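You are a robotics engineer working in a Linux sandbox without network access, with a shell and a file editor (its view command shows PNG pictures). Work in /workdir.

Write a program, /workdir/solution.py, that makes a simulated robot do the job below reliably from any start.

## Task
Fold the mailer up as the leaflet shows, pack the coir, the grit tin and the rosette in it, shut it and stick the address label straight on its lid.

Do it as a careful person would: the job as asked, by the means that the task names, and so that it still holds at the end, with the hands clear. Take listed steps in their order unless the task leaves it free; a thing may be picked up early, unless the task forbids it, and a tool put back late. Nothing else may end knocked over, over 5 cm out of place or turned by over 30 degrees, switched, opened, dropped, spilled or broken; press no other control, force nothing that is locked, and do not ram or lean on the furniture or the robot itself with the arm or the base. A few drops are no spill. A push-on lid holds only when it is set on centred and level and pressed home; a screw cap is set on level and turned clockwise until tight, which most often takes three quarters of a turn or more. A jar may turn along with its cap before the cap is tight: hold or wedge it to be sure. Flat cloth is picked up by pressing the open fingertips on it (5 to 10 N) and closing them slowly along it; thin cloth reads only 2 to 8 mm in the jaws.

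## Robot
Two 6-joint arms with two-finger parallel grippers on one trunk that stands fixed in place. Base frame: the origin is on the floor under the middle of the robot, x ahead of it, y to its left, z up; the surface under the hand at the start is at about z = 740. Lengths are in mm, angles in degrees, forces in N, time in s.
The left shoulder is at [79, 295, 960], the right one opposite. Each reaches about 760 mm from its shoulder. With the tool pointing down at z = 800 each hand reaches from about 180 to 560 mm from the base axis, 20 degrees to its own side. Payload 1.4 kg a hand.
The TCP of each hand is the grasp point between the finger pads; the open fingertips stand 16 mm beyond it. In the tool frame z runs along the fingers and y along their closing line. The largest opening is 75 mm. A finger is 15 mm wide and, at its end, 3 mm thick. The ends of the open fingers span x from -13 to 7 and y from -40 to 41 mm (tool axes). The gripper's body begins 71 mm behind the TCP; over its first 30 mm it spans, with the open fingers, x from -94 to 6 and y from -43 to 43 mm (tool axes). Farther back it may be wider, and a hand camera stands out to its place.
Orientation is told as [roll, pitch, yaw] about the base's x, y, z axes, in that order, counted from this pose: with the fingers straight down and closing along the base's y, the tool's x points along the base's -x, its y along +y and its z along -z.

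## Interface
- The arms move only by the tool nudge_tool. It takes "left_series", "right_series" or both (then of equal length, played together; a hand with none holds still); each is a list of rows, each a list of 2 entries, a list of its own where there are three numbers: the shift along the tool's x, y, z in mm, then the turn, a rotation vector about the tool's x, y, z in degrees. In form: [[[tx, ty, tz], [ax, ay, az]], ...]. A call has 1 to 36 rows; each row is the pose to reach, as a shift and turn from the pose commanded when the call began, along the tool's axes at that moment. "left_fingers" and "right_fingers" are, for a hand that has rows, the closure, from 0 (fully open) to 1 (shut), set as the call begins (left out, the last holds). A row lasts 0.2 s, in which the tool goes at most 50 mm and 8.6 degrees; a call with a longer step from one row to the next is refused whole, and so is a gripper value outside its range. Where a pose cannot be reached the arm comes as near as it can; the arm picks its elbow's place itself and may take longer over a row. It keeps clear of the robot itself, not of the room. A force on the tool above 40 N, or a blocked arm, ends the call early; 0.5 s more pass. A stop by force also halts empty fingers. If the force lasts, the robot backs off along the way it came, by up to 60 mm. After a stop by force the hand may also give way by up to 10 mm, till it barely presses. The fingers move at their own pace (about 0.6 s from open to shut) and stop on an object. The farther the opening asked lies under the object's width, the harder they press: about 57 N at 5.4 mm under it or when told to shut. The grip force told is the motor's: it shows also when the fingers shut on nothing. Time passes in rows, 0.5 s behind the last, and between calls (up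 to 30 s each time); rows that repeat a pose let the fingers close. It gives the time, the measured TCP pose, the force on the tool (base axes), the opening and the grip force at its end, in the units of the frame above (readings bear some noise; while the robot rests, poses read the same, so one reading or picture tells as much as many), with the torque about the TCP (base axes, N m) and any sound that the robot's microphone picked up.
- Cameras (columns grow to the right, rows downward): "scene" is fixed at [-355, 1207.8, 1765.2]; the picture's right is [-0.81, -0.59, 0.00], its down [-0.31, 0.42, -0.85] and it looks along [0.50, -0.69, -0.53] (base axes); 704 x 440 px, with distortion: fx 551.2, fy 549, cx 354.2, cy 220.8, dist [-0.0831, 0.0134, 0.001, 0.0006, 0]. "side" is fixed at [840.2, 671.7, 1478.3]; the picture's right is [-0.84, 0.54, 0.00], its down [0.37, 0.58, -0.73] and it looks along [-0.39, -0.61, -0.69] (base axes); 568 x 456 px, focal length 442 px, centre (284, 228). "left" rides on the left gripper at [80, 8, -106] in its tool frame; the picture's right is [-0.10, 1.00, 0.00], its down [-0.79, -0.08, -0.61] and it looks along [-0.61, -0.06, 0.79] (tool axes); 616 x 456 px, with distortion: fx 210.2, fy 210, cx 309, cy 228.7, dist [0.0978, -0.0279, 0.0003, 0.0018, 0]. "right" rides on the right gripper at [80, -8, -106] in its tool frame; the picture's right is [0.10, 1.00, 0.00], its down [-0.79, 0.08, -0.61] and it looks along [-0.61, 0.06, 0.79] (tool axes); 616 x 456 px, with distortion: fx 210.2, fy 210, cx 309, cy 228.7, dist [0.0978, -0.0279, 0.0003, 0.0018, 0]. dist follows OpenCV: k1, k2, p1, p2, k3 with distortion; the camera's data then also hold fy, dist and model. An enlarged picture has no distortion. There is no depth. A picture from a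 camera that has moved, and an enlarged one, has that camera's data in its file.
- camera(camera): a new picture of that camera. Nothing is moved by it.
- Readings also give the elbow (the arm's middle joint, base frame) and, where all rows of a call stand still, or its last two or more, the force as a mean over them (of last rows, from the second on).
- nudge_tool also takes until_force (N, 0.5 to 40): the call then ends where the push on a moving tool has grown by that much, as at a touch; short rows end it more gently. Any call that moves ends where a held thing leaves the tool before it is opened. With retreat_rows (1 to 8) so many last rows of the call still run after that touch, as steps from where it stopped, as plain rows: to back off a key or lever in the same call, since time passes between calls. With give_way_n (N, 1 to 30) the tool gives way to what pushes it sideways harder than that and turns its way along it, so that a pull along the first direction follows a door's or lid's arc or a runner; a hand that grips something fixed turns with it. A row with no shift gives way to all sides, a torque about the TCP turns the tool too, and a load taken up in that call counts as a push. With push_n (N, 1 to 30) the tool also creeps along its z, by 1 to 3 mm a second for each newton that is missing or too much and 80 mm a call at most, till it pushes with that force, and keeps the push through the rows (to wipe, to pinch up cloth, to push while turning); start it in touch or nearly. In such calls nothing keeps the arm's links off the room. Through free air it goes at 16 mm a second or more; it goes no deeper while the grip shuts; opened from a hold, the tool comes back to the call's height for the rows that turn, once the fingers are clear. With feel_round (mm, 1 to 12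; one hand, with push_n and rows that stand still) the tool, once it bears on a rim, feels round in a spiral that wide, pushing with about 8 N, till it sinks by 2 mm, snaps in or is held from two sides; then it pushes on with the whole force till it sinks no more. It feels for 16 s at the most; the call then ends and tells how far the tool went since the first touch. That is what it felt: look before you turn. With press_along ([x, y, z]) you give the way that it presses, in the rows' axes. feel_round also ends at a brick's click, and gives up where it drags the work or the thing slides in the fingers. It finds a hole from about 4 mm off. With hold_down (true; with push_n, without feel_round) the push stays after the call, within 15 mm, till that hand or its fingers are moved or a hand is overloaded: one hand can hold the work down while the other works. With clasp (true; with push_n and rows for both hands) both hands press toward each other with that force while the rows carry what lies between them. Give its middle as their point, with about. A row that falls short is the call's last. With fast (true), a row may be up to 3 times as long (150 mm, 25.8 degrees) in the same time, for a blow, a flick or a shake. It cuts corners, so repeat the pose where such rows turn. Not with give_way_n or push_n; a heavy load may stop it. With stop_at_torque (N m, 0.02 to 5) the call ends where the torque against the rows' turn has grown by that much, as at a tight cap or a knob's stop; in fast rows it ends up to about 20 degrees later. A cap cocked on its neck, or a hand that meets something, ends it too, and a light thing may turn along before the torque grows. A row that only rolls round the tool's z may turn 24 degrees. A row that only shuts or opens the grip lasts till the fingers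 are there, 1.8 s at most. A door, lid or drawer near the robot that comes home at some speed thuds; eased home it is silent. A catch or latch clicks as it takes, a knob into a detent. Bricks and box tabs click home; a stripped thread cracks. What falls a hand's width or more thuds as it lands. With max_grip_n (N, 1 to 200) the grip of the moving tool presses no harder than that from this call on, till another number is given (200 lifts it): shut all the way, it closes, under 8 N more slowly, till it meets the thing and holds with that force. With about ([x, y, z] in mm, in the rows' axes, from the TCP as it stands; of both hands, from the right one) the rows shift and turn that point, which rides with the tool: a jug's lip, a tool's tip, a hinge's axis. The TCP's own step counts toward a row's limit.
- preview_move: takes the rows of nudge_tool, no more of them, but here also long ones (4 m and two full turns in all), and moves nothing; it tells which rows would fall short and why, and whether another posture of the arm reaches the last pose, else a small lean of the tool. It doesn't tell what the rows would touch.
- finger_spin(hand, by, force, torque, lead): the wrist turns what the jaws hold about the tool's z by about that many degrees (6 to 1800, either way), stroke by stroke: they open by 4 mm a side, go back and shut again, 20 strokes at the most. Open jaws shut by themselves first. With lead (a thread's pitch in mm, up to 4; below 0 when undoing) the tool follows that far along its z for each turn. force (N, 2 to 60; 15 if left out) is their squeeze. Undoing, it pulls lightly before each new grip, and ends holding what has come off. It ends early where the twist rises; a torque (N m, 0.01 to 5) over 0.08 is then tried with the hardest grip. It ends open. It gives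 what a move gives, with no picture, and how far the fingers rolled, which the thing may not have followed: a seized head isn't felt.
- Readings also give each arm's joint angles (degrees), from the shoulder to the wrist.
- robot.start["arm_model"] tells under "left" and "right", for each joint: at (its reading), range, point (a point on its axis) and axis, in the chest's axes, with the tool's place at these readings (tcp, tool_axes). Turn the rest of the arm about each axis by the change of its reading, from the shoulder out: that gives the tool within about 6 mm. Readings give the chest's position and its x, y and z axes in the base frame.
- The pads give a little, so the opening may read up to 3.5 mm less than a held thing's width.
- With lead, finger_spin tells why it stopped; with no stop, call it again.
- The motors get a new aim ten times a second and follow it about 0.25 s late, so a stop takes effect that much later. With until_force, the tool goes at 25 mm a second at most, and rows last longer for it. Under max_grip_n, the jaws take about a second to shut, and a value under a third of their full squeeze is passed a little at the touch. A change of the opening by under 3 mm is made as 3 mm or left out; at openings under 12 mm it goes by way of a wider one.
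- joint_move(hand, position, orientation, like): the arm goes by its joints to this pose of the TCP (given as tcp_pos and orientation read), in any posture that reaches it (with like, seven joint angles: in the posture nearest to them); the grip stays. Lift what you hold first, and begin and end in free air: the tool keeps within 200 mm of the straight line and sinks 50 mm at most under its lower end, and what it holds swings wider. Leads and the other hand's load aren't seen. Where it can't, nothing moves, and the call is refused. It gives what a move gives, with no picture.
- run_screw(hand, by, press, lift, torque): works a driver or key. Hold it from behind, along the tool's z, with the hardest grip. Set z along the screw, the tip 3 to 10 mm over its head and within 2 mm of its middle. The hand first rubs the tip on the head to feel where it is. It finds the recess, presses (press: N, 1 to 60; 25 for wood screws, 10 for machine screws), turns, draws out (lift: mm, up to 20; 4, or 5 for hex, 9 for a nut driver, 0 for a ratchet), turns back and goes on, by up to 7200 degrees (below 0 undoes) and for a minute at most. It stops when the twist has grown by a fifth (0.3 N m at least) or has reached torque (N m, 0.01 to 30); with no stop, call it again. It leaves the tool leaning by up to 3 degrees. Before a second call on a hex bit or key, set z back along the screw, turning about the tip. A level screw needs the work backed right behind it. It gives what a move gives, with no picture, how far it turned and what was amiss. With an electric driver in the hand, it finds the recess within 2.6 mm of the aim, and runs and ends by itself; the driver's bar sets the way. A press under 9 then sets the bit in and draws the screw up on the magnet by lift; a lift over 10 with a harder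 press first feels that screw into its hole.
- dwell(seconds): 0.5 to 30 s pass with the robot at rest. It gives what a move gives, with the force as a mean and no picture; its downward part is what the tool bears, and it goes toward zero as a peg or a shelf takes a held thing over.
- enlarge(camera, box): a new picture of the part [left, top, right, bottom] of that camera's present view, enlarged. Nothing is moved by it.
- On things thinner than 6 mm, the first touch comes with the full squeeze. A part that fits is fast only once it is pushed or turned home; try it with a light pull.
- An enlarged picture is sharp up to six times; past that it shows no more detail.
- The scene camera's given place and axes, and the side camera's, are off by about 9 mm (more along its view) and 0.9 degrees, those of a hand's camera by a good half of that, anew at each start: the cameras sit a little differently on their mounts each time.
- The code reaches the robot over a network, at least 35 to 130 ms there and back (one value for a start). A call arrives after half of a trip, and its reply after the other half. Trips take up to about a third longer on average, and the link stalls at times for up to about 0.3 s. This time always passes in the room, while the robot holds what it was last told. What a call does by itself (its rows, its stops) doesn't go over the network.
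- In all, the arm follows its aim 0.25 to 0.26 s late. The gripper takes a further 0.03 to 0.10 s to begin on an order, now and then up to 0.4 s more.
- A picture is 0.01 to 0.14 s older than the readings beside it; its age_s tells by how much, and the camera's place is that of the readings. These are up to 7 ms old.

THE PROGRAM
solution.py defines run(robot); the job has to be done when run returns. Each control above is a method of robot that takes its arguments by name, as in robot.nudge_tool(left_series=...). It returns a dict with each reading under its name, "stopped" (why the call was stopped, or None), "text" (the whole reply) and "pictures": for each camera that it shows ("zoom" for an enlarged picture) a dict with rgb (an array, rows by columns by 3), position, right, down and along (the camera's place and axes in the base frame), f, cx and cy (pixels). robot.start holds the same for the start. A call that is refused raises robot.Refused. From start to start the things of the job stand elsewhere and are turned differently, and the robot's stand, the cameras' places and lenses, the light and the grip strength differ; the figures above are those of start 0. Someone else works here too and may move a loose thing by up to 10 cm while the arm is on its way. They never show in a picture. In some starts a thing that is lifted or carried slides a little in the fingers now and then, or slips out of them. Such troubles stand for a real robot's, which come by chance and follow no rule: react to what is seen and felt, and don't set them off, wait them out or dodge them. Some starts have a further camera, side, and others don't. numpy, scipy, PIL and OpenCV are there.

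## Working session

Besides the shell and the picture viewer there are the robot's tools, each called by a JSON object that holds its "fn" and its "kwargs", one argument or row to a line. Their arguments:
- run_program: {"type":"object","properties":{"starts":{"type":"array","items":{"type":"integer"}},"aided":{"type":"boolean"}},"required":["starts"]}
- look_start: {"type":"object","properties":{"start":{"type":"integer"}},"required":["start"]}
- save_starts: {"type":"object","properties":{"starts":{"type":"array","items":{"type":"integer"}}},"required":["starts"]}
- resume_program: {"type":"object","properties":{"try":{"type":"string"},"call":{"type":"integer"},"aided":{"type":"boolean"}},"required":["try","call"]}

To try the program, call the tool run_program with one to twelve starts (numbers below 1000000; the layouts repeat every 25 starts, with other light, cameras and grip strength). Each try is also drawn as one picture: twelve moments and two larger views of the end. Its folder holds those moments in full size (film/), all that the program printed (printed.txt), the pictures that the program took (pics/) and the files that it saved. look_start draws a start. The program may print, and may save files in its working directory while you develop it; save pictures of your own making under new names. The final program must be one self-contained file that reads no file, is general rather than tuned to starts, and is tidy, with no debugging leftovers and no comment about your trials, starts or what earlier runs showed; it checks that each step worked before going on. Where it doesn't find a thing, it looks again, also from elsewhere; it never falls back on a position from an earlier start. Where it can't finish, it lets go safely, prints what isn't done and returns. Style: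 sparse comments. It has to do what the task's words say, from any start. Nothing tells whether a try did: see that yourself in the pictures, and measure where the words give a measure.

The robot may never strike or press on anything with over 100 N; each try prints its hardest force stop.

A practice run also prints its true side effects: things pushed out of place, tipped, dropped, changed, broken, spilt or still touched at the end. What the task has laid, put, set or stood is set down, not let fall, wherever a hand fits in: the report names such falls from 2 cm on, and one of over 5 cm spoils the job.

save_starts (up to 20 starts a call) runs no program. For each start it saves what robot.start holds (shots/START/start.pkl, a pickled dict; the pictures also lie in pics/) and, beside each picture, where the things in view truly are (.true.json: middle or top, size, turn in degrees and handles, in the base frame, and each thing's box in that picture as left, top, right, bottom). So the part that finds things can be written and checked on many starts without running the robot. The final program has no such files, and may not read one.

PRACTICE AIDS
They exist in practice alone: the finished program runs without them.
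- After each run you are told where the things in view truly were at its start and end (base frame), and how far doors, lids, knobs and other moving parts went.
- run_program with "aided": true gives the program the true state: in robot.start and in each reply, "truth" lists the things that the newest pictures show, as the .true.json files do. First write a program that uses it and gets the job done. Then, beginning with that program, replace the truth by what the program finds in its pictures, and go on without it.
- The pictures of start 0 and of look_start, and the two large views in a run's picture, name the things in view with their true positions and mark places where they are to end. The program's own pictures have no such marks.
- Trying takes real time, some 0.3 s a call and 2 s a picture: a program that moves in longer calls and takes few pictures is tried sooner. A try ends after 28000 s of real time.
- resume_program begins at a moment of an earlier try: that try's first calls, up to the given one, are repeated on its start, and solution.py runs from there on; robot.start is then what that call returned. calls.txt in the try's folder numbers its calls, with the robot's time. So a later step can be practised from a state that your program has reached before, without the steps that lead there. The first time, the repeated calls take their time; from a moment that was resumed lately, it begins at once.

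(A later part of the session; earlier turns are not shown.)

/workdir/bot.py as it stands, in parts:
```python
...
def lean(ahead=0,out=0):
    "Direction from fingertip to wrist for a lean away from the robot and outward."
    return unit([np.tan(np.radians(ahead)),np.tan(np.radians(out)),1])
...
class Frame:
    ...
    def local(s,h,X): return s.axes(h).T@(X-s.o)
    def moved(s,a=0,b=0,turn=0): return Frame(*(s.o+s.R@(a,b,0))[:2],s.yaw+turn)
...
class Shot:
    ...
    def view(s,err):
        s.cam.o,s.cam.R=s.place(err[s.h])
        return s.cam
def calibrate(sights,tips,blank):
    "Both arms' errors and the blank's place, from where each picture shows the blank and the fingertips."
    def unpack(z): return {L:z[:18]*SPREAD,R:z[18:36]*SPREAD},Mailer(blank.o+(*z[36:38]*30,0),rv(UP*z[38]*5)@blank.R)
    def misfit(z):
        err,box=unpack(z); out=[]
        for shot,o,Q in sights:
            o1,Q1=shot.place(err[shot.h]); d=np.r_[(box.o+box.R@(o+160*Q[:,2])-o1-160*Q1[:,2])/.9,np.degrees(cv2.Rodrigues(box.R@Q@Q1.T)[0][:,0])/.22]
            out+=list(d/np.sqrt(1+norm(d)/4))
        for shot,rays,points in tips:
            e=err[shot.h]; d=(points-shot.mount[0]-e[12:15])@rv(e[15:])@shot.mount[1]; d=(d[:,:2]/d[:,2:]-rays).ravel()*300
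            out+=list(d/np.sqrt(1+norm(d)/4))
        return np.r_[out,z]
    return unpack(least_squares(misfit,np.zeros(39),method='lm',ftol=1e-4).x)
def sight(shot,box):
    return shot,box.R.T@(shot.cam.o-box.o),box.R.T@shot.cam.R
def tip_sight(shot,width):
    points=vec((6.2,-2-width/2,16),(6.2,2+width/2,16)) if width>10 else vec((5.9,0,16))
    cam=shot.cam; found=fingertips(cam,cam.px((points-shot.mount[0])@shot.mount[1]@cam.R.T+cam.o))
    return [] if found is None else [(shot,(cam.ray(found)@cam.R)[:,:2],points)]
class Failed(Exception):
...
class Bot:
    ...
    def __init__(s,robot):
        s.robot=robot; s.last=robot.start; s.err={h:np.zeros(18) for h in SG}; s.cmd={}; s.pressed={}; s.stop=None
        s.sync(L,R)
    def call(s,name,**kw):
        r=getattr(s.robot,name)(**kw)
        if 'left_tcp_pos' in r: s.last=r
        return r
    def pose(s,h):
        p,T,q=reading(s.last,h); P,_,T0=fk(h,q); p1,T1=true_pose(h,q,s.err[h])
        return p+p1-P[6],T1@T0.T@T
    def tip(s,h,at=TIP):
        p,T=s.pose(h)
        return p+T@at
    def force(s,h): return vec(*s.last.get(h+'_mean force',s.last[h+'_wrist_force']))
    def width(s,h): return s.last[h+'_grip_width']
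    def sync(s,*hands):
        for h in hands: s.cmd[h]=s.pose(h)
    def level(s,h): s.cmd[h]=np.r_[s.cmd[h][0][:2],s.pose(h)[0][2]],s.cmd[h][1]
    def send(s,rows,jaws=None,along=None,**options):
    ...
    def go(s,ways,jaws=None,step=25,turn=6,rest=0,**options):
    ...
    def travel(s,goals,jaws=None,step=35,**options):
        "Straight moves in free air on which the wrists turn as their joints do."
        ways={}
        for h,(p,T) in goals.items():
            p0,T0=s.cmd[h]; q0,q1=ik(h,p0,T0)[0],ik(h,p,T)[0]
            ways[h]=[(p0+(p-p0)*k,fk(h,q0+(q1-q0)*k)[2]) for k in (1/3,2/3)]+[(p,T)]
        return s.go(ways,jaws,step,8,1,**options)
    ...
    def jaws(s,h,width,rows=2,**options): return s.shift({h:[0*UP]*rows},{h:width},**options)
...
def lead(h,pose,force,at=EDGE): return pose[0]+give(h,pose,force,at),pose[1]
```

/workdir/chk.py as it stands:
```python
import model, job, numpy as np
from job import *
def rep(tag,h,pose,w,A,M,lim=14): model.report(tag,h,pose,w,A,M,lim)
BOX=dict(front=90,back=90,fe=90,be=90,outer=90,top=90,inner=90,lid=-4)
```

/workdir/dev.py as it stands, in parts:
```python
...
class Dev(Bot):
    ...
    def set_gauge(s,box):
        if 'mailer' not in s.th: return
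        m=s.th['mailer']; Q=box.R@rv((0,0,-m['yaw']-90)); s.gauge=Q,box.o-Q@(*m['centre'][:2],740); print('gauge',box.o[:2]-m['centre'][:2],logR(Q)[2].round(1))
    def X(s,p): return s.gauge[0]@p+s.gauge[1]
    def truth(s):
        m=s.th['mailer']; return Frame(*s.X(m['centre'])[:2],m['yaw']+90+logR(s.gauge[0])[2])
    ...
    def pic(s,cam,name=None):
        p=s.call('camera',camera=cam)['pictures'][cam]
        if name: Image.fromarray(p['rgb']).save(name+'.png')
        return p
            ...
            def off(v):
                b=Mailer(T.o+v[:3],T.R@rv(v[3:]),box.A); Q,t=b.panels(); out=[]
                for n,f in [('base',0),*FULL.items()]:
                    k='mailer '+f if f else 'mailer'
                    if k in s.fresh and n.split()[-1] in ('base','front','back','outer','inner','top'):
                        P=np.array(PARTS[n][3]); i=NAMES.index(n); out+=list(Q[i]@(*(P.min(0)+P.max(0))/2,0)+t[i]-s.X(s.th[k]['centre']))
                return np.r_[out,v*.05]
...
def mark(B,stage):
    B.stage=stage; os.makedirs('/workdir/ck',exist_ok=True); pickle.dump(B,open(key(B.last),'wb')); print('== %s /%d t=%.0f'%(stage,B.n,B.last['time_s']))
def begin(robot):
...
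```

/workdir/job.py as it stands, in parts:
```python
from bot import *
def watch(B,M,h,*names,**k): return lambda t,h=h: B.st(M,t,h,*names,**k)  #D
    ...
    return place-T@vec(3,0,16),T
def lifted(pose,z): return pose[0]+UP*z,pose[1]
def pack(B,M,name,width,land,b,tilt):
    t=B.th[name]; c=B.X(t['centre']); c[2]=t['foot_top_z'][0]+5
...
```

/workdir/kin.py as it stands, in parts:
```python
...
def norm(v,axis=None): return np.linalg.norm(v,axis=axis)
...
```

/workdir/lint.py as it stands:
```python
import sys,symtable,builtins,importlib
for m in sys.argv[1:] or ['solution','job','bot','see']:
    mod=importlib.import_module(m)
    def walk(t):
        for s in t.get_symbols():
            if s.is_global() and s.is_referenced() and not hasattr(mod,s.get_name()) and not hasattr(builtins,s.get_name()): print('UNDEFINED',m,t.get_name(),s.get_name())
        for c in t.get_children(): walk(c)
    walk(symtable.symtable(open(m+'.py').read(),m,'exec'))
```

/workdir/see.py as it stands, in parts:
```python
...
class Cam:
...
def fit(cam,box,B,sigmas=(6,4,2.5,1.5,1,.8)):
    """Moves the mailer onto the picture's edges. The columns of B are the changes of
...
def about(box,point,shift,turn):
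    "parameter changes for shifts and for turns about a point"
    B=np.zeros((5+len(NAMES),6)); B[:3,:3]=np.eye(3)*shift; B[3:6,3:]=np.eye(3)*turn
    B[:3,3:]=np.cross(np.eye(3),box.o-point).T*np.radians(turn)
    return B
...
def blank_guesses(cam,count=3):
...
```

View /workdir/v/a.png

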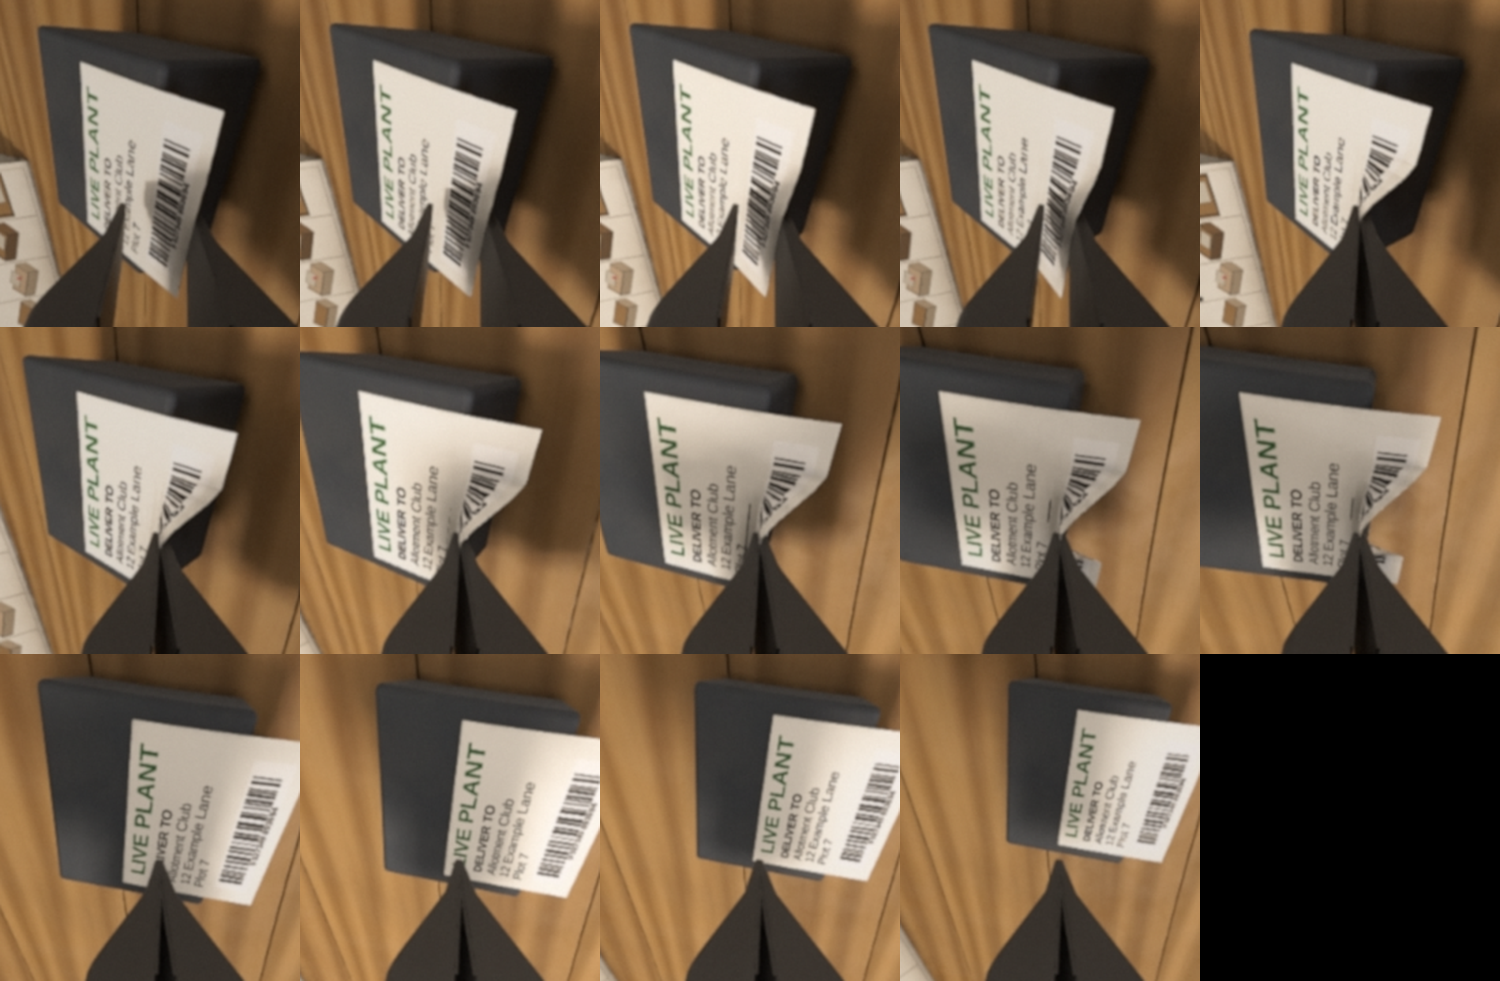

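```bash
cd /workdir && cat > solution.py <<'E'
import sys; sys.path.insert(0,'/workdir')
from dev import *
from job import *
def run(robot):
    B=begin(robot); M=B.truth()
    c=B.X((375,-320,815)); F=Frame(c[0],c[1],-10)
    def s(tag,z=None):
        t=B.th['address label']; f=B.th['label feeder']; print(tag,F.local(R,B.tip(R)).round(),'F',B.force(R).round(),'w%.1f'%B.width(R),'label',F.local(R,B.X(t['centre'])).round(),t['yaw'],t['tilt'],t['foot_top_z'],'address label' in B.fresh,f['centre'],f['tilt'])
        if z: B.pic(R,z)
    P=lambda a,z,e=42,back=0: F(R,(a-back*cd(e),0,z+back*sd(e)),vec(-cd(e),0,sd(e)),0)
    B.jaws(R,0,rows=4,max_grip_n=200); s('hard')
    for i,f in enumerate((2,4,6,8,10,12,14,17,20)):
        B.go({R:lead(R,P(-28,85),F.R@(-f,0,0),TIP)},step=4,turn=4,rest=2); s(f,'b%d'%i)
        if abs(B.th['label feeder']['centre'][0]-412)>10 or B.th['address label']['centre'][0]<365: break
    mark(B,'peeled')
E

```

```text
(no output)
```

{"fn": "resume_program", "kwargs": {
  "try": "123_start15",
  "call": 402,
  "aided": true
}}

```text
start 15: the program ran to its end; ended at 747 s after 19 calls; force stops 0; side effects: parcel label is still touched; picture: runs/124_start15/film.png
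truly, at the start (base frame, mm): mailer middle [368.0, 19.0, 741.0], turned -91.0 degrees; coir middle [482.0, 425.0, 760.0], turned -83.0 degrees; mailer inside top [372.0, 19.0, 743.0], turned -91.0 degrees; grit tin middle [398.0, 415.0, 760.0], turned -83.0 degrees; rosette middle [315.0, 407.0, 766.0], turned -83.0 degrees; address label middle [375.0, -320.0, 815.0], turned -100.0 degrees; mailer right front ear middle [269.0, -109.0, 741.0], turned to -0.0 degrees (shut 90.0, open 0.0); mailer front wall middle [269.0, 20.0, 741.0], turned to 0.0 degrees (shut 90.0, open 0.0); mailer right outer wall middle [366.0, -119.0, 741.0], turned to 0.0 degrees (shut 90.0, open 0.0); mailer right wall top middle [365.0, -157.0, 741.0], turned to 0.0 degrees (shut 90.0, open 0.0); mailer right inner wall middle [365.0, -194.0, 741.0], turned to 0.0 degrees (shut 90.0, open 0.0); mailer left front ear middle [272.0, 149.0, 741.0], turned to -0.0 degrees (shut 90.0, open 0.0); mailer right back ear middle [463.0, -111.0, 741.0], turned to 0.0 degrees (shut 90.0, open 0.0); mailer back wall middle [466.0, 18.0, 741.0], turned to -0.0 degrees (shut 90.0, open 0.0); mailer left outer wall middle [369.0, 157.0, 741.0], turned to 0.0 degrees (shut 90.0, open 0.0); goods board middle [398.0, 415.0, 744.0], turned -83.0 degrees
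truly, at the end (base frame, mm): coir middle [465.0, 376.0, 760.0], turned -60.0 degrees; address label middle [375.0, -321.0, 825.0], turned -100.0 degrees; label feeder middle [412.0, -327.0, 777.0], turned -100.0 degrees; goods board middle [398.0, 415.0, 744.0], turned -83.0 degrees; mailer left wall top middle [447.0, 182.0, 810.0], turned to 91.3 degrees (shut 90.0, open 0.0); mailer left outer wall middle [447.0, 185.0, 776.0], turned to 89.6 degrees (shut 90.0, open 0.0); mailer left lid wing middle [448.0, 174.0, 782.0], turned to 89.2 degrees (shut 90.0, open 0.0); mailer front wall middle [389.0, 78.0, 776.0], turned to 89.3 degrees (shut 90.0, open 0.0); mailer lid middle [453.0, 82.0, 808.0], turned to 91.0 degrees (shut 90.0, open 0.0); mailer right wall top middle [459.0, -18.0, 810.0], turned to 93.9 degrees (shut 90.0, open 0.0); mailer right outer wall middle [459.0, -22.0, 776.0], turned to 89.6 degrees (shut 90.0, open 0.0); mailer right inner wall middle [459.0, -15.0, 776.0], turned to 85.5 degrees (shut 90.0, open 0.0); mailer back wall middle [516.0, 85.0, 776.0], turned to 91.1 degrees (shut 90.0, open 0.0); greenhouse pane board middle [500.0, 330.0, 570.0], turned -90.0 degrees; green t-shirt middle [688.0, 534.0, 772.0], its own corners (two of the hem, then the upper outer ends) [[609.0, 529.0, 741.0], [681.0, 538.0, 741.0], [737.0, 436.0, 741.0], [633.0, 611.0, 741.0]], the middle of its top edge [772.0, 512.0, 745.0], 20% lying open
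truly, parts that move: mailer right front ear turns from 90 (shut) to 0 (open) degrees: -0 at the start, -0 to -0 on the way, -0 at the end; mailer front wall turns from 90 (shut) to 0 (open) degrees: 0 at the start, 0 to 89.3 on the way, 89.3 at the end; mailer right outer wall turns from 90 (shut) to 0 (open) degrees: 0 at the start, 0 to 89.6 on the way, 89.6 at the end; mailer right wall top turns from 90 (shut) to 0 (open) degrees: 0 at the start, 0 to 93.9 on the way, 93.9 at the end; mailer right inner wall turns from 90 (shut) to 0 (open) degrees: 0 at the start, 0 to 85.5 on the way, 85.5 at the end; mailer left front ear turns from 90 (shut) to 0 (open) degrees: -0 at the start, -0 to -0 on the way, -0 at the end; mailer right back ear turns from 90 (shut) to 0 (open) degrees: 0 at the start, 0 to 0 on the way, 0 at the end; mailer back wall turns from 90 (shut) to 0 (open) degrees: -0 at the start, -0 to 91.1 on the way, 91.1 at the end
```

```bash
cd /workdir && ./lg
```

```text
hard [-29.   1.  86.] F [-18.   3.  11.] w0.3 label [ 0.  1. 85.] -100.0 0 [814.0, 836.0] True [412.0, -327.0, 777.0] 0
2 [-29.   1.  86.] F [-12.   5.  13.] w0.3 label [ 0.  1. 85.] -100.0 0 [814.0, 836.0] True [412.0, -327.0, 777.0] 0
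4 [-30.   2.  86.] F [-11.   5.  13.] w0.3 label [ 0.  1. 85.] -100.0 0 [814.0, 836.0] True [412.0, -327.0, 777.0] 0
6 [-30.   1.  85.] F [-11.   4.  14.] w0.3 label [ 0.  1. 85.] -100.0 0 [814.0, 835.0] True [412.0, -327.0, 777.0] 0
8 [-30.   2.  85.] F [-7.  4. 11.] w0.3 label [ 0.  1. 85.] -100.0 0 [814.0, 835.0] True [412.0, -327.0, 777.0] 0
10 [-30.   1.  84.] F [-15.   4.  16.] w0.3 label [ 0.  1. 85.] -100.0 0 [814.0, 835.0] True [412.0, -327.0, 777.0] 0
    #414 right hand out of reach, approached as far as the .. (row 1: joint 3 at its end (1 is at the shoulder); short by 4.0 mm and 0.0 degrees)
12 [-30.   1.  84.] F [-11.   4.  10.] w0.3 label [ 0.  1. 85.] -100.0 0 [814.0, 835.0] True [412.0, -327.0, 777.0] 0
    #416 right hand out of reach, approached as far as the .. (row 3: joint 3 at its end (1 is at the shoulder); short by 6.0 mm and 0.0 degrees)
14 [-30.   1.  84.] F [-12.   5.   8.] w0.3 label [ 0.  1. 84.] -100.0 0 [814.0, 835.0] True [412.0, -327.0, 777.0] 0
    #418 right hand out of reach, approached as far as the .. (row 2: joint 3 at its end (1 is at the shoulder); short by 5.0 mm and 0.0 degrees)
17 [-30.   1.  83.] F [-12.   4.  11.] w0.3 label [ 0.  1. 84.] -100.0 0 [814.0, 835.0] True [412.0, -327.0, 777.0] 0
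    #420 right hand out of reach, approached as far as the .. (row 2: joint 3 at its end (1 is at the shoulder); short by 5.0 mm and 0.0 degrees)
20 [-30.   1.  83.] F [-10.   3.   7.] w0.3 label [ 0.  1. 85.] -100.0 0 [814.0, 835.0] True [412.0, -327.0, 777.0] 0
== peeled /421 t=747
421 747.0 s camera
```

```bash
cd /workdir && cat runs/102_start15/solution.py; ls -d runs/10[3-9]*; cat runs/103_*/solution.py; cat runs/103_*/log.txt | head -40; cat t5.py | head -60
```

```text
import sys,pickle; sys.path.insert(0,'/workdir')
from steps import *
def run(robot):
    tolog(); B=Bot(robot); M=B.truth(); W=Frame(*M.o[:2],0); rng=np.random.default_rng(int(M.o[0])); data=[]
    park(B,L,R)
    for h in SG:
        n=0; q0=ik(h,*B.cmd[h])[0]
        while n<26:
            c=rng.choice([0,-45,-90,-90,-130,-160]); ta=rng.uniform(-38,25); tb=rng.uniform(-5,45)
            P=W(h,(rng.uniform(-100,150),rng.uniform(-20,170),rng.uniform(60,150)),lean(ta,tb),heading(c))
            q,m=ik(h,*P); cam=P[0]+P[1]@(80,0,-106); al=P[1]@(-.61,0,.79); root=P[0]+P[1]@(-98,0,-62)
            if m<12 or al[2]>-.5 or min(cam[2],root[2])<865 or abs(q[5]-q0[5])>100: continue
            hit=M.local(L,cam+al*(740-cam[2])/al[2])
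            if abs(hit[0]-50)>130 or abs(hit[1])>130: continue
            B.go({h:P},{h:0},step=35,turn=8,rest=1); q0=q
            r=B.r.camera(camera=h); n+=1
            data.append(dict(h=h,pic=r['pictures'][h],q=B.last[h+'_joint angles'],pose=B.pose(h),cmd=B.cmd[h],F=B.F(h)))
        B.go({h:(vec(300,SG[h]*300,930),R0)},{h:75},step=35,turn=8,rest=1)
        data.append(dict(h=h,pic=B.r.camera(camera=h)['pictures'][h],q=B.last[h+'_joint angles'],pose=B.pose(h),cmd=B.cmd[h],F=B.F(h)))
    pickle.dump(dict(data=data,truth=B.th,arm=robot.start['arm_model'],start=robot.start),open('data.pkl','wb'))
runs/103_start15
runs/104_start15
runs/105_start15
runs/106_start15
runs/107_start15
runs/108_start15
runs/109_start15
import sys; sys.path.insert(0,'/workdir')
from dev import *
from job import *
def run(robot):
    B=begin(robot); B.n=150
    B.err,d,w=pickle.load(open('/workdir/v/err15.pkl','rb')); Q=rv(w); c=vec(368,19,740); B.gauge=Q,c+d-Q@c; B.sync(L,R)
    B.pic('scene'); M=B.truth(); B.all(); s=side_watch(B,M,R); s('L',L); s('R')
    back_ear(B,M,R,-30,89); front_ear(B,M,R,89); B.all()
    B.zoom('scene',M.o+(0,0,40),130,'s1'); B.pic(R,'s2'); B.pic(L,'s3')
    mark(B,'x')
  ALL front 89 | back 90 | left front ear 90 | left back ear 90 | left wing 5 | left inner 13 | M [373.5  70.3] -4
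L l [ 12 101  17] F [-3  3  2] w2 out=0 top=? inn=? fe=1 be=? fro=89 bac=90 M 0 0 r0 t0
R r [-75  85  99] F [-1  0 -4] w30 out=0 top=? inn=? fe=1 be=? fro=89 bac=90 M 0 0 r0 t0
behind r [ 99 121  37] F [ 8 -3 -3] w0 be=-27 bac=90 fro=89 M 1 0 r0 t0
0 r [ 58 135  36] F [ 6 -1 -3] w0 be=4 bac=90 fro=? M -4 3 r-3 t0
60 r [ 29 121  35] F [ 6  0 -4] w0 be=53 bac=? fro=? M -4 4 r-3 t0
120 r [28 83 40] F [-3  5  2] w0 be=124 bac=90 fro=? M -2 4 r-2 t0
160 r [43 65 37] F [-1  4  4] w0 be=155 bac=90 fro=? M -0 4 r-1 t0
off r [ 18 131  90] F [ 1  0 -4] w0 be=80 bac=? fro=? M -0 4 r-1 t0
behind r [-93 151  38] F [0 2 3] w0 fe=1 fro=? bac=90 M -0 4 r-1 t0
70 r [-27 119  39] F [-5  5  1] w0 fe=64 fro=? bac=? M 2 4 r0 t0
120 r [-31  86  37] F [-3  4  2] w0 fe=107 fro=89 bac=90 M -1 6 r-2 t0
165 r [-53  63  34] F [ 6 -3 -3] w0 fe=160 fro=89 bac=90 M -1 6 r-2 t0
off r [-21 130  91] F [ 0  0 -4] w0 fe=83 fro=? bac=90 M -1 6 r-2 t0
  ALL front 89 | back 90 | left front ear 93 | left back ear 93 | left wing 5 | left inner 13 | right front ear 83 | right back ear 80 | right inner 6 | M [372.6  76.3] -6
== x /166 t=345
from chk import *
for x,y in ((400,65),(360,65),(400,-40),(360,-40)):
  M=Frame(x,y,0)
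  for inc in (0,25,45,60):
    row=[]
    for angle in (0,15,30,60,90,105,120):
        w=vec(-sd(angle),0,cd(angle)); P=M(L,on_lid(-4,125)+(0,35,0)+w*30,w*cd(inc)+(0,sd(inc),0),0 if inc else (0,1,0))
        q,m=ik(L,*P); row.append('%3.0f(J%d)'%(m,1+np.minimum(q-LIMITS[:,0],LIMITS[:,1]-q).argmin()))
    print(x,y,inc,' '.join(row),fk(L,q)[0][3:5].round().tolist())
```

```bash
cd /workdir && grep -l "calibrate\|blank_guesses" *.py; cat t2.py | head -50; echo ----; cat t3.py | head -50; echo ----; cat t4.py | head -50; for r in 09{3,4,5,6,7,8,9} 100 101; do echo "## $r"; sed -n '3,$p' runs/${r}_*/solution.py | cut -c1-220; done
```

```text
bot.py
see.py
import pickle, sys
from see import *
from lib0 import fk,SG
from scipy.optimize import least_squares
np.set_printoptions(precision=1,suppress=True,linewidth=170)
def load(s,h):
    D=pickle.load(open(f'runs/102_start{s}/data.pkl','rb')); C=pickle.load(open(f'v/cams{s}.pkl','rb'))
    return [(d,Cam(d['pic']),c) for d,c in zip(D['data'],C) if d['h']==h and c[2]>.3]
def grav(h,q):
    P,A,T=fk(h,q); G=[(P[1]+P[2])/2,(P[2]+P[3])/2+(P[3]-P[2])*.1,P[3],P[4],P[6]+T@(-35,0,-95)]; m=[1.2,1.0,.4,.4,.9]; j=[1,2,3,4,5]
    return np.array([sum(A[i]@np.cross((g-P[i])/1000,(0,0,-9.8*w)) for g,w,k in zip(G,m,j) if k>=i) for i in range(6)])
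if __name__=='__main__':
  for s in (15,3,8):
    for h in SG:
        S=load(s,h); Q=np.array([np.array(d['q'])[[0,1,3,4,5,6]] for d,_,_ in S]); G=np.array([grav(h,q) for q in Q])
        d,cam,_=S[0]; p,T=d['pose']; co=T.T@(cam.o-p); cR=T.T@cam.R
        e=np.array([np.r_[fk(h,q)[0][6]-d['pose'][0],logR(fk(h,q)[2]@d['pose'][1].T)] for q,(d,_,_) in zip(Q,S)])
        print(s,h,len(S),'cam',co,'fk-read',e.mean(0),e.std(0))
        Js=[]; Y=[]
        for q,(d,cam,c) in zip(Q,S):
            P,A,T=fk(h,q); tip=d['pose'][0]+d['pose'][1]@(7,0,16); w=logR(c[1]@cam.R.T)
            Y.append(np.r_[c[0]+rv(w)@(tip-cam.o)-tip,w*3])
            Jq=np.r_[np.cross(A,tip-P[:6]).T*np.pi/180,A.T*3]; Jc=np.zeros((6,6)); Jc[:3,:3]=T; Jc[3:,3:]=T*3
            Jb=np.zeros((6,6)); Jb[:3,:3]=np.eye(3); Jb[:3,3:]=np.cross(np.eye(3),tip-P[1]).T*np.pi/180; Jb[3:,3:]=3*np.eye(3)
            Js.append((Jq,Jc,Jb))
        Y=np.array(Y); dirn=np.sign(np.diff(Q,axis=0,prepend=Q[:1]))
        print('   raw',Y.mean(0),Y.std(0))
        for name,f in [('off+cam',lambda i,a,c,b:[a*3,c*(4,4,4,.6,.6,.6)]),('+base',lambda i,a,c,b:[a*3,c*(4,4,4,.6,.6,.6),b*(3,3,3,.5,.5,.5)]),
            ('+grav',lambda i,a,c,b:[a*3,c*(4,4,4,.6,.6,.6),a*G[i]*(.3,.3,.3,1,1,1)]),('+sgn',lambda i,a,c,b:[a*3,c*(4,4,4,.6,.6,.6),a*np.tanh(G[i]/.05)]),('+dir',lambda i,a,c,b:[a*3,c*(4,4,4,.6,.6,.6),a*dirn[i]]),
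            ('+scale',lambda i,a,c,b:[a*3,c*(4,4,4,.6,.6,.6),a*(Q[i]-Q.mean(0))/50]),
            ('all',lambda i,a,c,b:[a*3,c*(4,4,4,.6,.6,.6),a*G[i]*(.3,.3,.3,1,1,1),a*np.tanh(G[i]/.05),a*dirn[i],a*(Q[i]-Q.mean(0))/50])]:
            X=np.vstack([np.hstack(f(i,*j)) for i,j in enumerate(Js)]); z=np.linalg.solve(X.T@X+np.eye(X.shape[1])*.5,X.T@Y.ravel())
            print('   %-8s'%name,(Y.ravel()-X@z).reshape(-1,6).std(0),z[:6]*3,z[6:12]*(4,4,4,.6,.6,.6),np.round(z[12:]*10).astype(int))
----
from t2 import *
from PIL import Image
# joint fit of everything with common flex coefficients and a common fingertip
rows=[]; ims=[]; hands=[]
for s in (15,3,8):
    for h in SG:
        S=load(s,h); Q=np.array([np.array(d['q'])[[0,1,3,4,5,6]] for d,_,_ in S]); G=np.array([grav(h,q) for q in Q]); dirn=np.sign(np.diff(Q,axis=0,prepend=Q[:1]))
        X=[];Xc=[];Y=[]; tips=[]
        for i,(q,(d,cam,c)) in enumerate(zip(Q,S)):
            P,A,T=fk(h,q); tip=d['pose'][0]+d['pose'][1]@(7,0,16); w=logR(c[1]@cam.R.T)
            Y.append(np.r_[c[0]+rv(w)@(tip-cam.o)-tip,w*3])
            Jq=np.r_[np.cross(A,tip-P[:6]).T*np.pi/180,A.T*3]; Jc=np.zeros((6,6)); Jc[:3,:3]=T; Jc[3:,3:]=T*3
            Jb=np.zeros((6,6)); Jb[:3,:3]=np.eye(3); Jb[:3,3:]=np.cross(np.eye(3),tip-P[1]).T*np.pi/180; Jb[3:,3:]=3*np.eye(3)
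            Jl=np.r_[np.array([unit(P[2]-P[1]),unit(P[3]-P[2]),unit(P[4]-P[3])]).T,np.zeros((3,3))]
            X.append(dict(off=Jq*2.5,cam=Jc*(7,5,8,.6,.6,.6),bxyz=Jb[:,:3]*4,brot=Jb[:,3:]*.5,scale=Jq*(q-Q.mean(0))/50*.5,link=Jl*3,flex=Jq*G[i]*(.1,.1,.1,.3,.3,.3)))
            Xc.append(np.hstack([Jq*G[i],Jq*np.tanh(G[i]/.05),Jq*dirn[i]]))
            opn=d['pose'][0][2]>915 and abs(abs(d['pose'][0][1])-300)<20
            pts=np.array([(7,y,16) for y in ((-38.7,38.7) if opn else (0,))]); f=fingertips(cam,cam.px(pts@d['pose'][1].T+d['pose'][0]))
            if f is not None: tips.append((opn,f,cam,d['pose'],pts))
        hands.append((X,np.vstack(Xc),np.ravel(Y),tips))
        F=np.array([t[1][0] for t in tips if not t[0]]); print(s,h,len(F),np.median(F,0),np.percentile(abs(F-np.median(F,0)),80,axis=0),[t[1].ravel() for t in tips if t[0]])
from scipy.linalg import block_diag
for keys in [('off','cam'),('off','cam','bxyz'),('off','cam','bxyz','brot'),('off','cam','scale'),('off','cam','link'),('off','cam','flex'),('off','cam','bxyz','brot','scale','link','flex')]:
    Xs=[np.vstack([np.hstack([x[k] for k in keys]) for x in H[0]]) for H in hands]; X=np.hstack([block_diag(*Xs),np.vstack([H[1] for H in hands])]); Y=np.concatenate([H[2] for H in hands])
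    z=np.linalg.solve(X.T@X+np.eye(X.shape[1])*.4,X.T@Y); print(keys,np.round((Y-X@z).reshape(-1,6).std(0)*100),np.round(z[-18:]*100).astype(int))
Z=z[:-18].reshape(6,-1); print(Z[:,12:])
for H,zz in zip(hands,Z):
    c=zz[6:12]*(7,5,8,.6,.6,.6); out=[]
    for opn,f,cam,(p,T),pts in H[3][-2:]:
        tip=p+T@(7,0,16); Qc=T@rv(c[3:])@T.T; cam.o=tip+T@c[:3]+Qc@(cam.o-tip); cam.R=Qc@cam.R
        r=cam.ray(f)@T; o=(cam.o-p)@T; X=o+r*(16-o[2])/r[:,2:]; out.append(X[:,:2].ravel())
    print(c,out)
----
from t2 import *
from lib0 import ik
for s in (15,3,8):
    for h in SG:
        S=load(s,h); Q=np.array([np.array(d['q'])[[0,1,3,4,5,6]] for d,_,_ in S]); G=np.array([grav(h,q) for q in Q]); dirn=np.sign(np.diff(Q,axis=0,prepend=Q[:1]))
        E=np.array([ik(h,*d['pose'])[0]-ik(h,*d['cmd'])[0] for d,_,_ in S]); P=np.array([d['pose'][0]-d['cmd'][0] for d,_,_ in S])
        print(s,h,'pos',P.mean(0),P.std(0),'q',np.round(E.mean(0)*100),np.round(E.std(0)*100))
        o=[]
        for j in range(6):
            X=np.c_[np.ones(len(Q)),G[:,j],dirn[:,j]][1:]; z=np.linalg.solve(X.T@X+np.eye(3)*.05,X.T@E[1:,j]); o.append('%d,%d,%d/%d'%(*(z*100),100*(E[1:,j]-X@z).std()))
        print('    ',o)
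## 093
from lib0 import hzoom
def run(robot):
    tolog(); B=Bot(robot); B.pic('scene'); M=B.truth(); h=L
    def s(t):
        B.st(M,t,h,h+' outer wall',h+' wall top',h+' inner wall',h+' front ear',h+' back ear','front wall','back wall',at=TIP)
        e=[e for e in extra(B.last) if 'stop' not in e]
        if e: print('    ',e)
    def look(n):
        p,T=B.pose(R); X=T.T@(B.truth().o+B.truth().R@(0,97,15)-p); hzoom(B,R,X,70,n)
    S=lambda *a,**k: side_pose(M,h,*a,**k)
    s('start'); stand_back(B,M,h)
    B.go({h:[S(200,140,20),S(266,50,26),S(266,25,26)]},{h:0}); B.go({h:S(266,12,26)},step=5,rest=1); B.settle({h:S(264,4,26)}); s('near')
    B.go({h:[S(*v) for v in [(242,3,26,0,(-3,0)),(240,20,26,0,(-3,1)),(235,38,26,0,(-3,1)),(222,56,28,0,(-2,1)),(205,74,30,0,(-2,1)),(180,92,32,0,(-1,1)),(145,112,35,0,(-2,0)),(106,122,40,0,(-3,0))]]},step=8,rest=1); s('
    B.go({h:S(106,124,45,75,(-3,0))},{h:75},rest=1); s('open')
    for v in [(72,108,45,75,(-3,-2)),(54,74,45,75,(0,-4))]:
        B.go({h:S(*v)},step=8,rest=1); s(v[:2])
    for w,tb in [(60,36),(45,27),(30,16),(18,6),(0,0)]:
        B.go({h:S(105,24,tb,max(w,10),(-4,0),1)},{h:w},rest=2,max_grip_n=30); s(w)
    look('s1')
    B.go({h:S(100,24,0,0)},{h:40},rest=2,max_grip_n=200); s('open'); look('s2')
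## 094
from lib0 import hzoom
def run(robot):
    tolog(); B=Bot(robot); B.pic('scene'); M=B.truth(); h=L
    def s(t):
        B.st(M,t,h,h+' outer wall',h+' wall top',h+' inner wall',h+' front ear',h+' back ear','front wall','back wall',at=TIP)
        e=[e for e in extra(B.last) if 'stop' not in e]
        if e: print('    ',e)
    def look(n):
        p,T=B.pose(R); X=T.T@(B.truth().o+B.truth().R@(0,97,15)-p); hzoom(B,R,X,70,n)
    S=lambda *a,**k: side_pose(M,h,*a,ta=-29,**k)
    s('start'); stand_back(B,M,h)
    B.go({h:[S(200,140,20),S(266,50,26),S(266,25,26)]},{h:0}); B.go({h:S(266,12,26)},step=5,rest=1); B.settle({h:S(264,4,26)}); s('near')
    B.go({h:[S(*v) for v in [(242,3,26,0,(-3,0)),(240,20,26,0,(-3,1)),(235,38,26,0,(-3,1)),(222,56,28,0,(-2,1)),(205,74,30,0,(-2,1)),(180,92,32,0,(-1,1)),(145,112,35,0,(-2,0)),(106,122,40,0,(-3,0))]]},step=8,rest=1); s('
    B.go({h:S(106,124,45,75,(-3,0))},{h:75},rest=1); s('open')
    for v in [(72,108,45,75,(-3,-2)),(54,74,45,75,(0,-4))]:
        B.go({h:S(*v)},step=8,rest=1); s(v[:2])
    for w,tb in [(60,36),(45,27),(30,16),(18,6),(0,0)]:
        B.go({h:S(105,24,tb,max(w,10),(-4,0),1)},{h:w},rest=2,max_grip_n=30); s(w)
    look('s1')
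    B.go({h:S(100,24,0,0)},{h:40},rest=2,max_grip_n=200); s('open'); look('s2')
## 095
from lib0 import hzoom
def run(robot):
    tolog(); B=Bot(robot); B.pic('scene'); M=B.truth(); h=L
    def s(t,h=L):
        B.st(M,t,h,'left outer wall','left wall top','left inner wall','left front ear','left back ear','front wall','back wall',at=TIP)
        e=[e for e in extra(B.last) if 'stop' not in e]
        if e: print('    ',e)
    S=lambda *a,**k: side_pose(M,h,*a,**k)
    B.shift({h:[0*UP]*3},{h:0},max_grip_n=200); s('hard')
    B.go({h:S(100,28,0,0)},{h:15},rest=1); s('open')
    B.go({h:S(100,27,0,0,ta=-32,a=-8)},step=8,turn=4,rest=1); s('pitched')
    B.unhold(R,0*UP); B.level(R); B.shift({R:[0*UP]*2},{R:30}); s('R open',R)
    B.shift({R:[UP*z for z in (15,30,50,70,70)]}); s('R up',R)
    P=lambda a,b=130,z=138: M(R,(a,b,z),slant(40,0),(0,0,-1))
    B.go({R:[M(R,(-60,150,150),slant(60,-20),(0,1,0)),P(40,200,150),P(122,195),P(122)]},{R:0},rest=1); s('behind',R)
    B.go({R:P(45)},step=10,rest=1); s('pushed',R)
    B.go({R:[P(85),P(85,200)]},step=15,rest=1); s('off',R)
    Q=lambda a,b=50,z=50: M(R,(a,b,z),lean(-25,25),heading(0))
    B.go({R:[M(R,(-60,170,150),slant(60,-20),(0,1,0)),Q(-110,60,110),Q(-100)]},rest=1); s('front',R)
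    B.go({R:Q(-63)},step=6,rest=1); s('pushed',R)
    B.zoom('scene',M.o+(0,30,40),90,'s1')
    B.shift({h:[0*UP]*3},{h:0}); s('hard')
    B.shift({h:[0*UP]*3},{h:15}); s('light')
    B.go({h:S(100,27,0,0,ta=-44,a=12)},step=8,turn=4,rest=1); s('pitched')
    for i in range(4):
        B.shift({h:[B.give(h,-UP*6,vec(5,0,-65))]*3}); s('press')
    B.zoom('scene',M.o+(0,30,40),90,'s2')
## 096
def run(robot):
    tolog(); B=Bot(robot); B.pic('scene'); M=B.truth()
    s=watch(B,M,L)
    hold_ears(B,M,L); B.zoom('scene',M.o+(0,30,40),90,'s1')
    B.level(R); B.shift({R:[UP*z for z in (3,5,5)]},{R:30}); s('R open',R)
    B.shift({R:[UP*z for z in (15,30,50,70,70)]}); s('R up',R)
    B.hold(L,15); s('held')
    B.zoom('scene',M.o+(0,30,40),90,'s2')
    B.go({R:M(R,(-90,150,130),lean(-10,12),heading(90))})
## 097
def run(robot):
    tolog(); B=Bot(robot); B.pic('scene'); M=B.truth()
    s=watch(B,M,R)
    B.go({R:M(R,(-90,150,130),lean(-10,12),heading(-90))})
    front_ear(B,M,R,91); back_ear(B,M,R,wall=91); B.zoom('scene',M.o+(0,-30,40),100,'s1')
    M=B.truth(); side_wall(B,M,R); s=watch(B,M,R); B.zoom('scene',M.o+(0,-30,40),100,'s2')
    B.shift({R:[0*UP]*3},{R:0},max_grip_n=200); s('hard')
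    B.go({R:side_pose(M,R,100,24,0,ta=-29)},{R:40},rest=2); s('open'); B.zoom('scene',M.o+(0,-30,40),100,'s3')
## 098
def run(robot):
    tolog(); B=Bot(robot); B.pic('scene'); M=B.truth()
    B.level(L); B.shift({L:[vec(0,y,2) for y in (10,20,30,40,50,50)]}); B.pic('scene')
    M=B.truth(); side_wall(B,M,R); s=watch(B,M,R); B.zoom('scene',M.o+(0,-30,40),100,'s2')
    B.shift({R:[0*UP]*3},{R:0},max_grip_n=200); s('hard')
    B.go({R:side_pose(M,R,100,24,0,ta=-29)},{R:40},rest=2); s('open'); B.zoom('scene',M.o+(0,-30,40),100,'s3')
## 099
def run(robot):
    tolog(); B=Bot(robot); B.pic('scene'); M=B.truth()
    s=watch(B,M,L)
    g=B.give(R,UP*24); B.shift({R:[g/2,g,g]}); s('eased',R)
    B.turn(R,M.R@(0,1,0),-2,TIP+(0,0,35)); s('eased',R)
    M=B.truth(); s=watch(B,M,L)
    hold_ears(B,M,L)
    B.shift({R:[UP*z for z in (0,0,0)]},{R:30}); s('R open',R)
    B.shift({R:[UP*z for z in (15,30,50,70,70)]}); s('R up',R)
    M=B.truth()
    print([B.th['mailer '+n]['now'] for n in ('front wall','back wall')])
    B.go({R:M(R,(-90,150,130),lean(-10,12),heading(-90))})
    front_ear(B,M,R,91); back_ear(B,M,R,wall=91); B.zoom('scene',M.o+(0,-30,40),100,'s1')
    B.shift({L:[vec(0,y,1) for y in (10,20,30,40,50,50)]}); B.pic('scene'); M=B.truth()
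    side_wall(B,M,R,6); s=watch(B,M,R); B.zoom('scene',M.o+(0,-30,40),100,'s2')
    B.shift({R:[0*UP]*3},{R:0},max_grip_n=200); s('hard')
    B.go({R:side_pose(M,R,100,24,0,ta=-29)},{R:40},rest=2); s('open'); B.zoom('scene',M.o+(0,-30,40),100,'s3')
## 100
def run(robot):
    tolog(); B=Bot(robot); B.pic('scene'); M=B.truth()
    B.go({R:M(R,(-90,150,130),lean(-10,12),heading(-90))},rest=1); B.settle({R:B.cmd[R]})
    front_ear(B,M,R,91); back_ear(B,M,R,wall=91); B.zoom('scene',M.o+(0,-30,40),100,'s1')
    B.shift({L:[vec(0,y,1) for y in (10,20,30,40,40)]}); B.pic('scene'); M=B.truth()
    side_wall(B,M,R,6); s=watch(B,M,R); B.zoom('scene',M.o+(0,-30,40),100,'s2')
    B.shift({R:[0*UP]*3},{R:0},max_grip_n=200); s('hard')
    B.go({R:side_pose(M,R,100,24,0,ta=-29)},{R:40},rest=2); s('open'); B.zoom('scene',M.o+(0,-30,40),100,'s3')
## 101
def run(robot):
    tolog(); B=Bot(robot); B.pic('scene'); M=B.truth()
    s=watch(B,M,L)
    g=B.give(R,UP*26); B.shift({R:[g/2,g,g]}); s('eased',R)
    for i in range(4):
        B.turn(R,M.R@(0,1,0),-2.5,TIP+(0,0,35)); s('eased',R)
        if B.th['mailer front wall']['now']<89.5: break
    M=B.truth(); s=watch(B,M,L)
    hold_ears(B,M,L)
    B.shift({R:[UP*z for z in (0,0,0)]},{R:30}); s('R open',R)
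    B.shift({R:[UP*z for z in (15,30,50,70,70)]}); s('R up',R); B.sync(R); M=B.truth()
    B.go({R:M(R,(-90,150,130),lean(-10,12),heading(-90))},rest=1); B.settle({R:B.cmd[R]})
    front_ear(B,M,R,91); need(B,'right front ear',70); M=B.truth(); back_ear(B,M,R,wall=91); need(B,'right back ear',70)
    B.shift({L:[vec(0,y,1) for y in (10,20,30,40,40)]}); B.pic('scene'); M=B.truth()
    side_wall(B,M,R,9); s=watch(B,M,R); B.zoom('scene',M.o+(0,-30,40),100,'s2')
```

```bash
cd /workdir && cat > eye.py <<'E'
from bot import *
VIEWS=[((-20,120,130),(-10,10),-90),((30,130,110),(-5,20),0),((-40,130,110),(-35,10),-45),((20,120,120),(-25,15),-160),((90,130,130),(0,5),-60),((-50,130,120),(-5,38),-90)]
def parked(h): return vec(300,SG[h]*300,930),DOWN
def park(B,*hands,jaws=None):
    B.go({h:lifted(B.cmd[h],max(0,890-B.cmd[h][0][2])) for h in hands},step=35)
    B.travel({h:parked(h) for h in hands},jaws)
def lifted(pose,z): return pose[0]+UP*z,pose[1]
def seen(found): return found[2]>40 and found[1]>.27*found[2]
def fit_blank(cam,blank):
    "The blank as a badly known camera sees it."
    spread=about(blank,cam.o,8,3); best=fit(cam,blank,spread)
    for u,v in [(1,0),(-1,0),(0,1),(0,-1),(1,1),(-1,-1),(1,-1),(-1,1)]:
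        if best[1]>max(30,.36*best[2]): break
        best=max(best,fit(cam,moved(blank,spread[:,3:]@(cam.R@(u,v,0))*1.2),spread),key=lambda f:f[1])
    return best
def find_blank(B):
    cams=[B.shot(h).view(B.err) for h in SG]+[Cam(B.call('camera',camera='scene')['pictures']['scene'])]
    found=[(fit(cam,guess,about(guess,cam.o,8,2)),guess) for cam in cams for guess in blank_guesses(cam)]
    best,guess=max(found,key=lambda f:f[0][1])
    print('blank',guess.o,best[1:])  #D
    return guess if seen(best) else None
def survey(B):
    "Finds the flat blank and learns from pictures of it how far the arms' readings are off."
    park(B,L,R,jaws={L:75,R:75}); tips=[t for h in SG for t in tip_sight(B.shot(h),B.width(h))]
    for attempt in range(4):
        blank=find_blank(B)
        if blank is None:
            B.travel({h:(vec(260+40*attempt,SG[h]*(150+30*attempt),980),DOWN) for h in SG}); continue
        W=Frame(np.clip(blank.o[0],350,400),np.clip(blank.o[1],-30,50),0); sights=[]
        for i in range(len(VIEWS)):
            views={L:VIEWS[i],R:VIEWS[i-2]}
            B.travel({h:W(h,tip,lean(*up),cam) for h,(tip,up,cam) in views.items()},{L:0,R:0})
            for h in SG:
                shot=B.shot(h); tips+=tip_sight(shot,0); found=fit_blank(shot.view(B.err),blank)
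                print(h,i,'%.0f/%d'%found[1:],end=' ')  #D
                if seen(found): sights.append(sight(shot,found[0]))
            if sights: blank=B.recalibrate(sights,tips,blank)
        good={h:sum(s.h==h and e<4 for (s,_,_),e in zip(sights,B.misfit)) for h in SG}
        print(good,B.misfit)  #D
        if min(good.values())>3 and sum(good.values())>=len(sights)-1: return blank
        B.err={h:np.zeros(18) for h in SG}; B.sync(L,R); park(B,L,R)
    raise Failed('the blank was not found')
E
python3 - <<'E'
import re
s=open('/workdir/bot.py').read()
s=s.replace("""    return unpack(least_squares(misfit,np.zeros(39),method='lm',ftol=1e-4).x)
""","""    best=least_squares(misfit,np.zeros(39),method='lm',ftol=1e-4)
    return *unpack(best.x),norm(best.fun[:6*len(sights)].reshape(-1,6),1)
""")
s=s.replace("""    def level(s,h):""","""    def recalibrate(s,sights,tips,blank):
        s.err,blank,s.misfit=calibrate(sights,tips,blank); s.sync(L,R)
        return blank
    def level(s,h):""")
s=s.replace("s.pressed={}; s.stop=None","s.pressed={}; s.stop=None; s.misfit=[]")
open('/workdir/bot.py','w').write(s)
s=open('/workdir/job.py').read()
s=s.replace("from bot import *","from eye import *").replace("def lifted(pose,z): return pose[0]+UP*z,pose[1]\n","")
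open('/workdir/job.py','w').write(s)
E
cat > t2.py <<'E'
from job import *
for x,y in [(350,-30),(400,-30),(350,50),(400,50)]:
    W=Frame(x,y,0)
    for h in SG: print(x,y,h,['%.0f'%ik(h,*W(h,t,lean(*u),c))[1] for t,u,c in VIEWS])
E
python3 t2.py
cat > solution.py <<'E'
import sys; sys.path.insert(0,'/workdir')
from dev import *
from job import *
import time
def run(robot):
    B=begin(robot); t=time.time()
    blank=survey(B); B.set_gauge(blank); print(B.err,time.time()-t)
    park(B,L,R); B.pic(R,'a')
    mark(B,'label')
E
```

```text
350 -30 left ['46', '50', '37', '22', '17', '44']
350 -30 right ['47', '49', '28', '33', '21', '44']
400 -30 left ['43', '45', '44', '26', '-5', '53']
400 -30 right ['44', '45', '35', '35', '9', '51']
350 50 left ['47', '47', '25', '36', '22', '45']
350 50 right ['46', '50', '41', '19', '15', '45']
400 50 left ['44', '44', '33', '38', '11', '49']
400 50 right ['42', '45', '48', '23', '-5', '54']
```

```bash
cd /workdir && sed -i 's/((90,130,130),(0,5),-60)/((70,130,130),(-4,5),-60)/' eye.py && python3 t2.py && python3 lint.py job eye
```

```text
350 -30 left ['46', '50', '37', '22', '27', '44']
350 -30 right ['47', '49', '28', '33', '30', '44']
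400 -30 left ['43', '45', '44', '26', '15', '53']
400 -30 right ['44', '45', '35', '35', '22', '51']
350 50 left ['47', '47', '25', '36', '30', '45']
350 50 right ['46', '50', '41', '19', '25', '45']
400 50 left ['44', '44', '33', '38', '23', '49']
400 50 right ['42', '45', '48', '23', '11', '54']
```

{"fn": "run_program", "kwargs": {
  "starts": [13],
  "aided": true
}}

```text
start 13: the program ran to its end; ended at 37 s after 28 calls; force stops 0; side effects: none; picture: runs/125_start13/film.png
truly, at the start (base frame, mm): mailer middle [409.0, 68.0, 741.0], turned -92.0 degrees; coir middle [368.0, 440.0, 760.0], turned 103.0 degrees; mailer inside top [413.0, 68.0, 743.0], turned -92.0 degrees; grit tin middle [451.0, 459.0, 760.0], turned 103.0 degrees; rosette middle [533.0, 477.0, 766.0], turned 103.0 degrees; address label middle [503.0, -289.0, 815.0], turned -79.0 degrees; label feeder middle [539.0, -282.0, 777.0], turned -79.0 degrees; mailer right inner wall middle [403.0, -145.0, 741.0], turned to 0.0 degrees (shut 90.0, open 0.0); goods board middle [451.0, 459.0, 744.0], turned 103.0 degrees; mailer right wall top middle [404.0, -107.0, 741.0], turned to 0.0 degrees (shut 90.0, open 0.0); mailer right front ear middle [308.0, -58.0, 741.0], turned to -0.0 degrees (shut 90.0, open 0.0); mailer right outer wall middle [405.0, -70.0, 741.0], turned to 0.0 degrees (shut 90.0, open 0.0); mailer right back ear middle [502.0, -63.0, 741.0], turned to 0.0 degrees (shut 90.0, open 0.0); mailer left inner wall middle [415.0, 281.0, 741.0], turned to 0.0 degrees (shut 90.0, open 0.0)
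truly, at the end (base frame, mm): mailer middle [409.0, 68.0, 741.0], turned -92.0 degrees; coir middle [368.0, 440.0, 760.0], turned 103.0 degrees; mailer inside top [413.0, 68.0, 743.0], turned -92.0 degrees; grit tin middle [451.0, 459.0, 760.0], turned 103.0 degrees; rosette middle [533.0, 477.0, 766.0], turned 103.0 degrees; address label middle [503.0, -289.0, 815.0], turned -79.0 degrees; mailer left front ear middle [315.0, 200.0, 741.0], turned to -0.0 degrees (shut 90.0, open 0.0); mailer left inner wall middle [415.0, 281.0, 741.0], turned to 0.0 degrees (shut 90.0, open 0.0); mailer left wall top middle [414.0, 244.0, 741.0], turned to 0.0 degrees (shut 90.0, open 0.0); mailer left outer wall middle [413.0, 206.0, 741.0], turned to 0.0 degrees (shut 90.0, open 0.0); mailer right inner wall middle [403.0, -145.0, 741.0], turned to 0.0 degrees (shut 90.0, open 0.0); label feeder middle [539.0, -282.0, 777.0], turned -79.0 degrees; mailer right wall top middle [404.0, -107.0, 741.0], turned to 0.0 degrees (shut 90.0, open 0.0); goods board middle [451.0, 459.0, 744.0], turned 103.0 degrees; mailer left back ear middle [510.0, 194.0, 741.0], turned to 0.0 degrees (shut 90.0, open 0.0); mailer front wall middle [311.0, 71.0, 741.0], turned to 0.0 degrees (shut 90.0, open 0.0)
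truly, parts that move: mailer right inner wall turns from 90 (shut) to 0 (open) degrees: 0 at the start, 0 to 0 on the way, 0 at the end; mailer right wall top turns from 90 (shut) to 0 (open) degrees: 0 at the start, 0 to 0 on the way, 0 at the end; mailer right front ear turns from 90 (shut) to 0 (open) degrees: -0 at the start, -0 to -0 on the way, -0 at the end; mailer right outer wall turns from 90 (shut) to 0 (open) degrees: 0 at the start, 0 to 0 on the way, 0 at the end; mailer right back ear turns from 90 (shut) to 0 (open) degrees: 0 at the start, 0 to 0 on the way, 0 at the end; mailer left inner wall turns from 90 (shut) to 0 (open) degrees: 0 at the start, 0 to 0 on the way, 0 at the end; mailer left front ear turns from 90 (shut) to 0 (open) degrees: -0 at the start, -0 to -0 on the way, -0 at the end; mailer left wall top turns from 90 (shut) to 0 (open) degrees: 0 at the start, 0 to 0 on the way, 0 at the end
```

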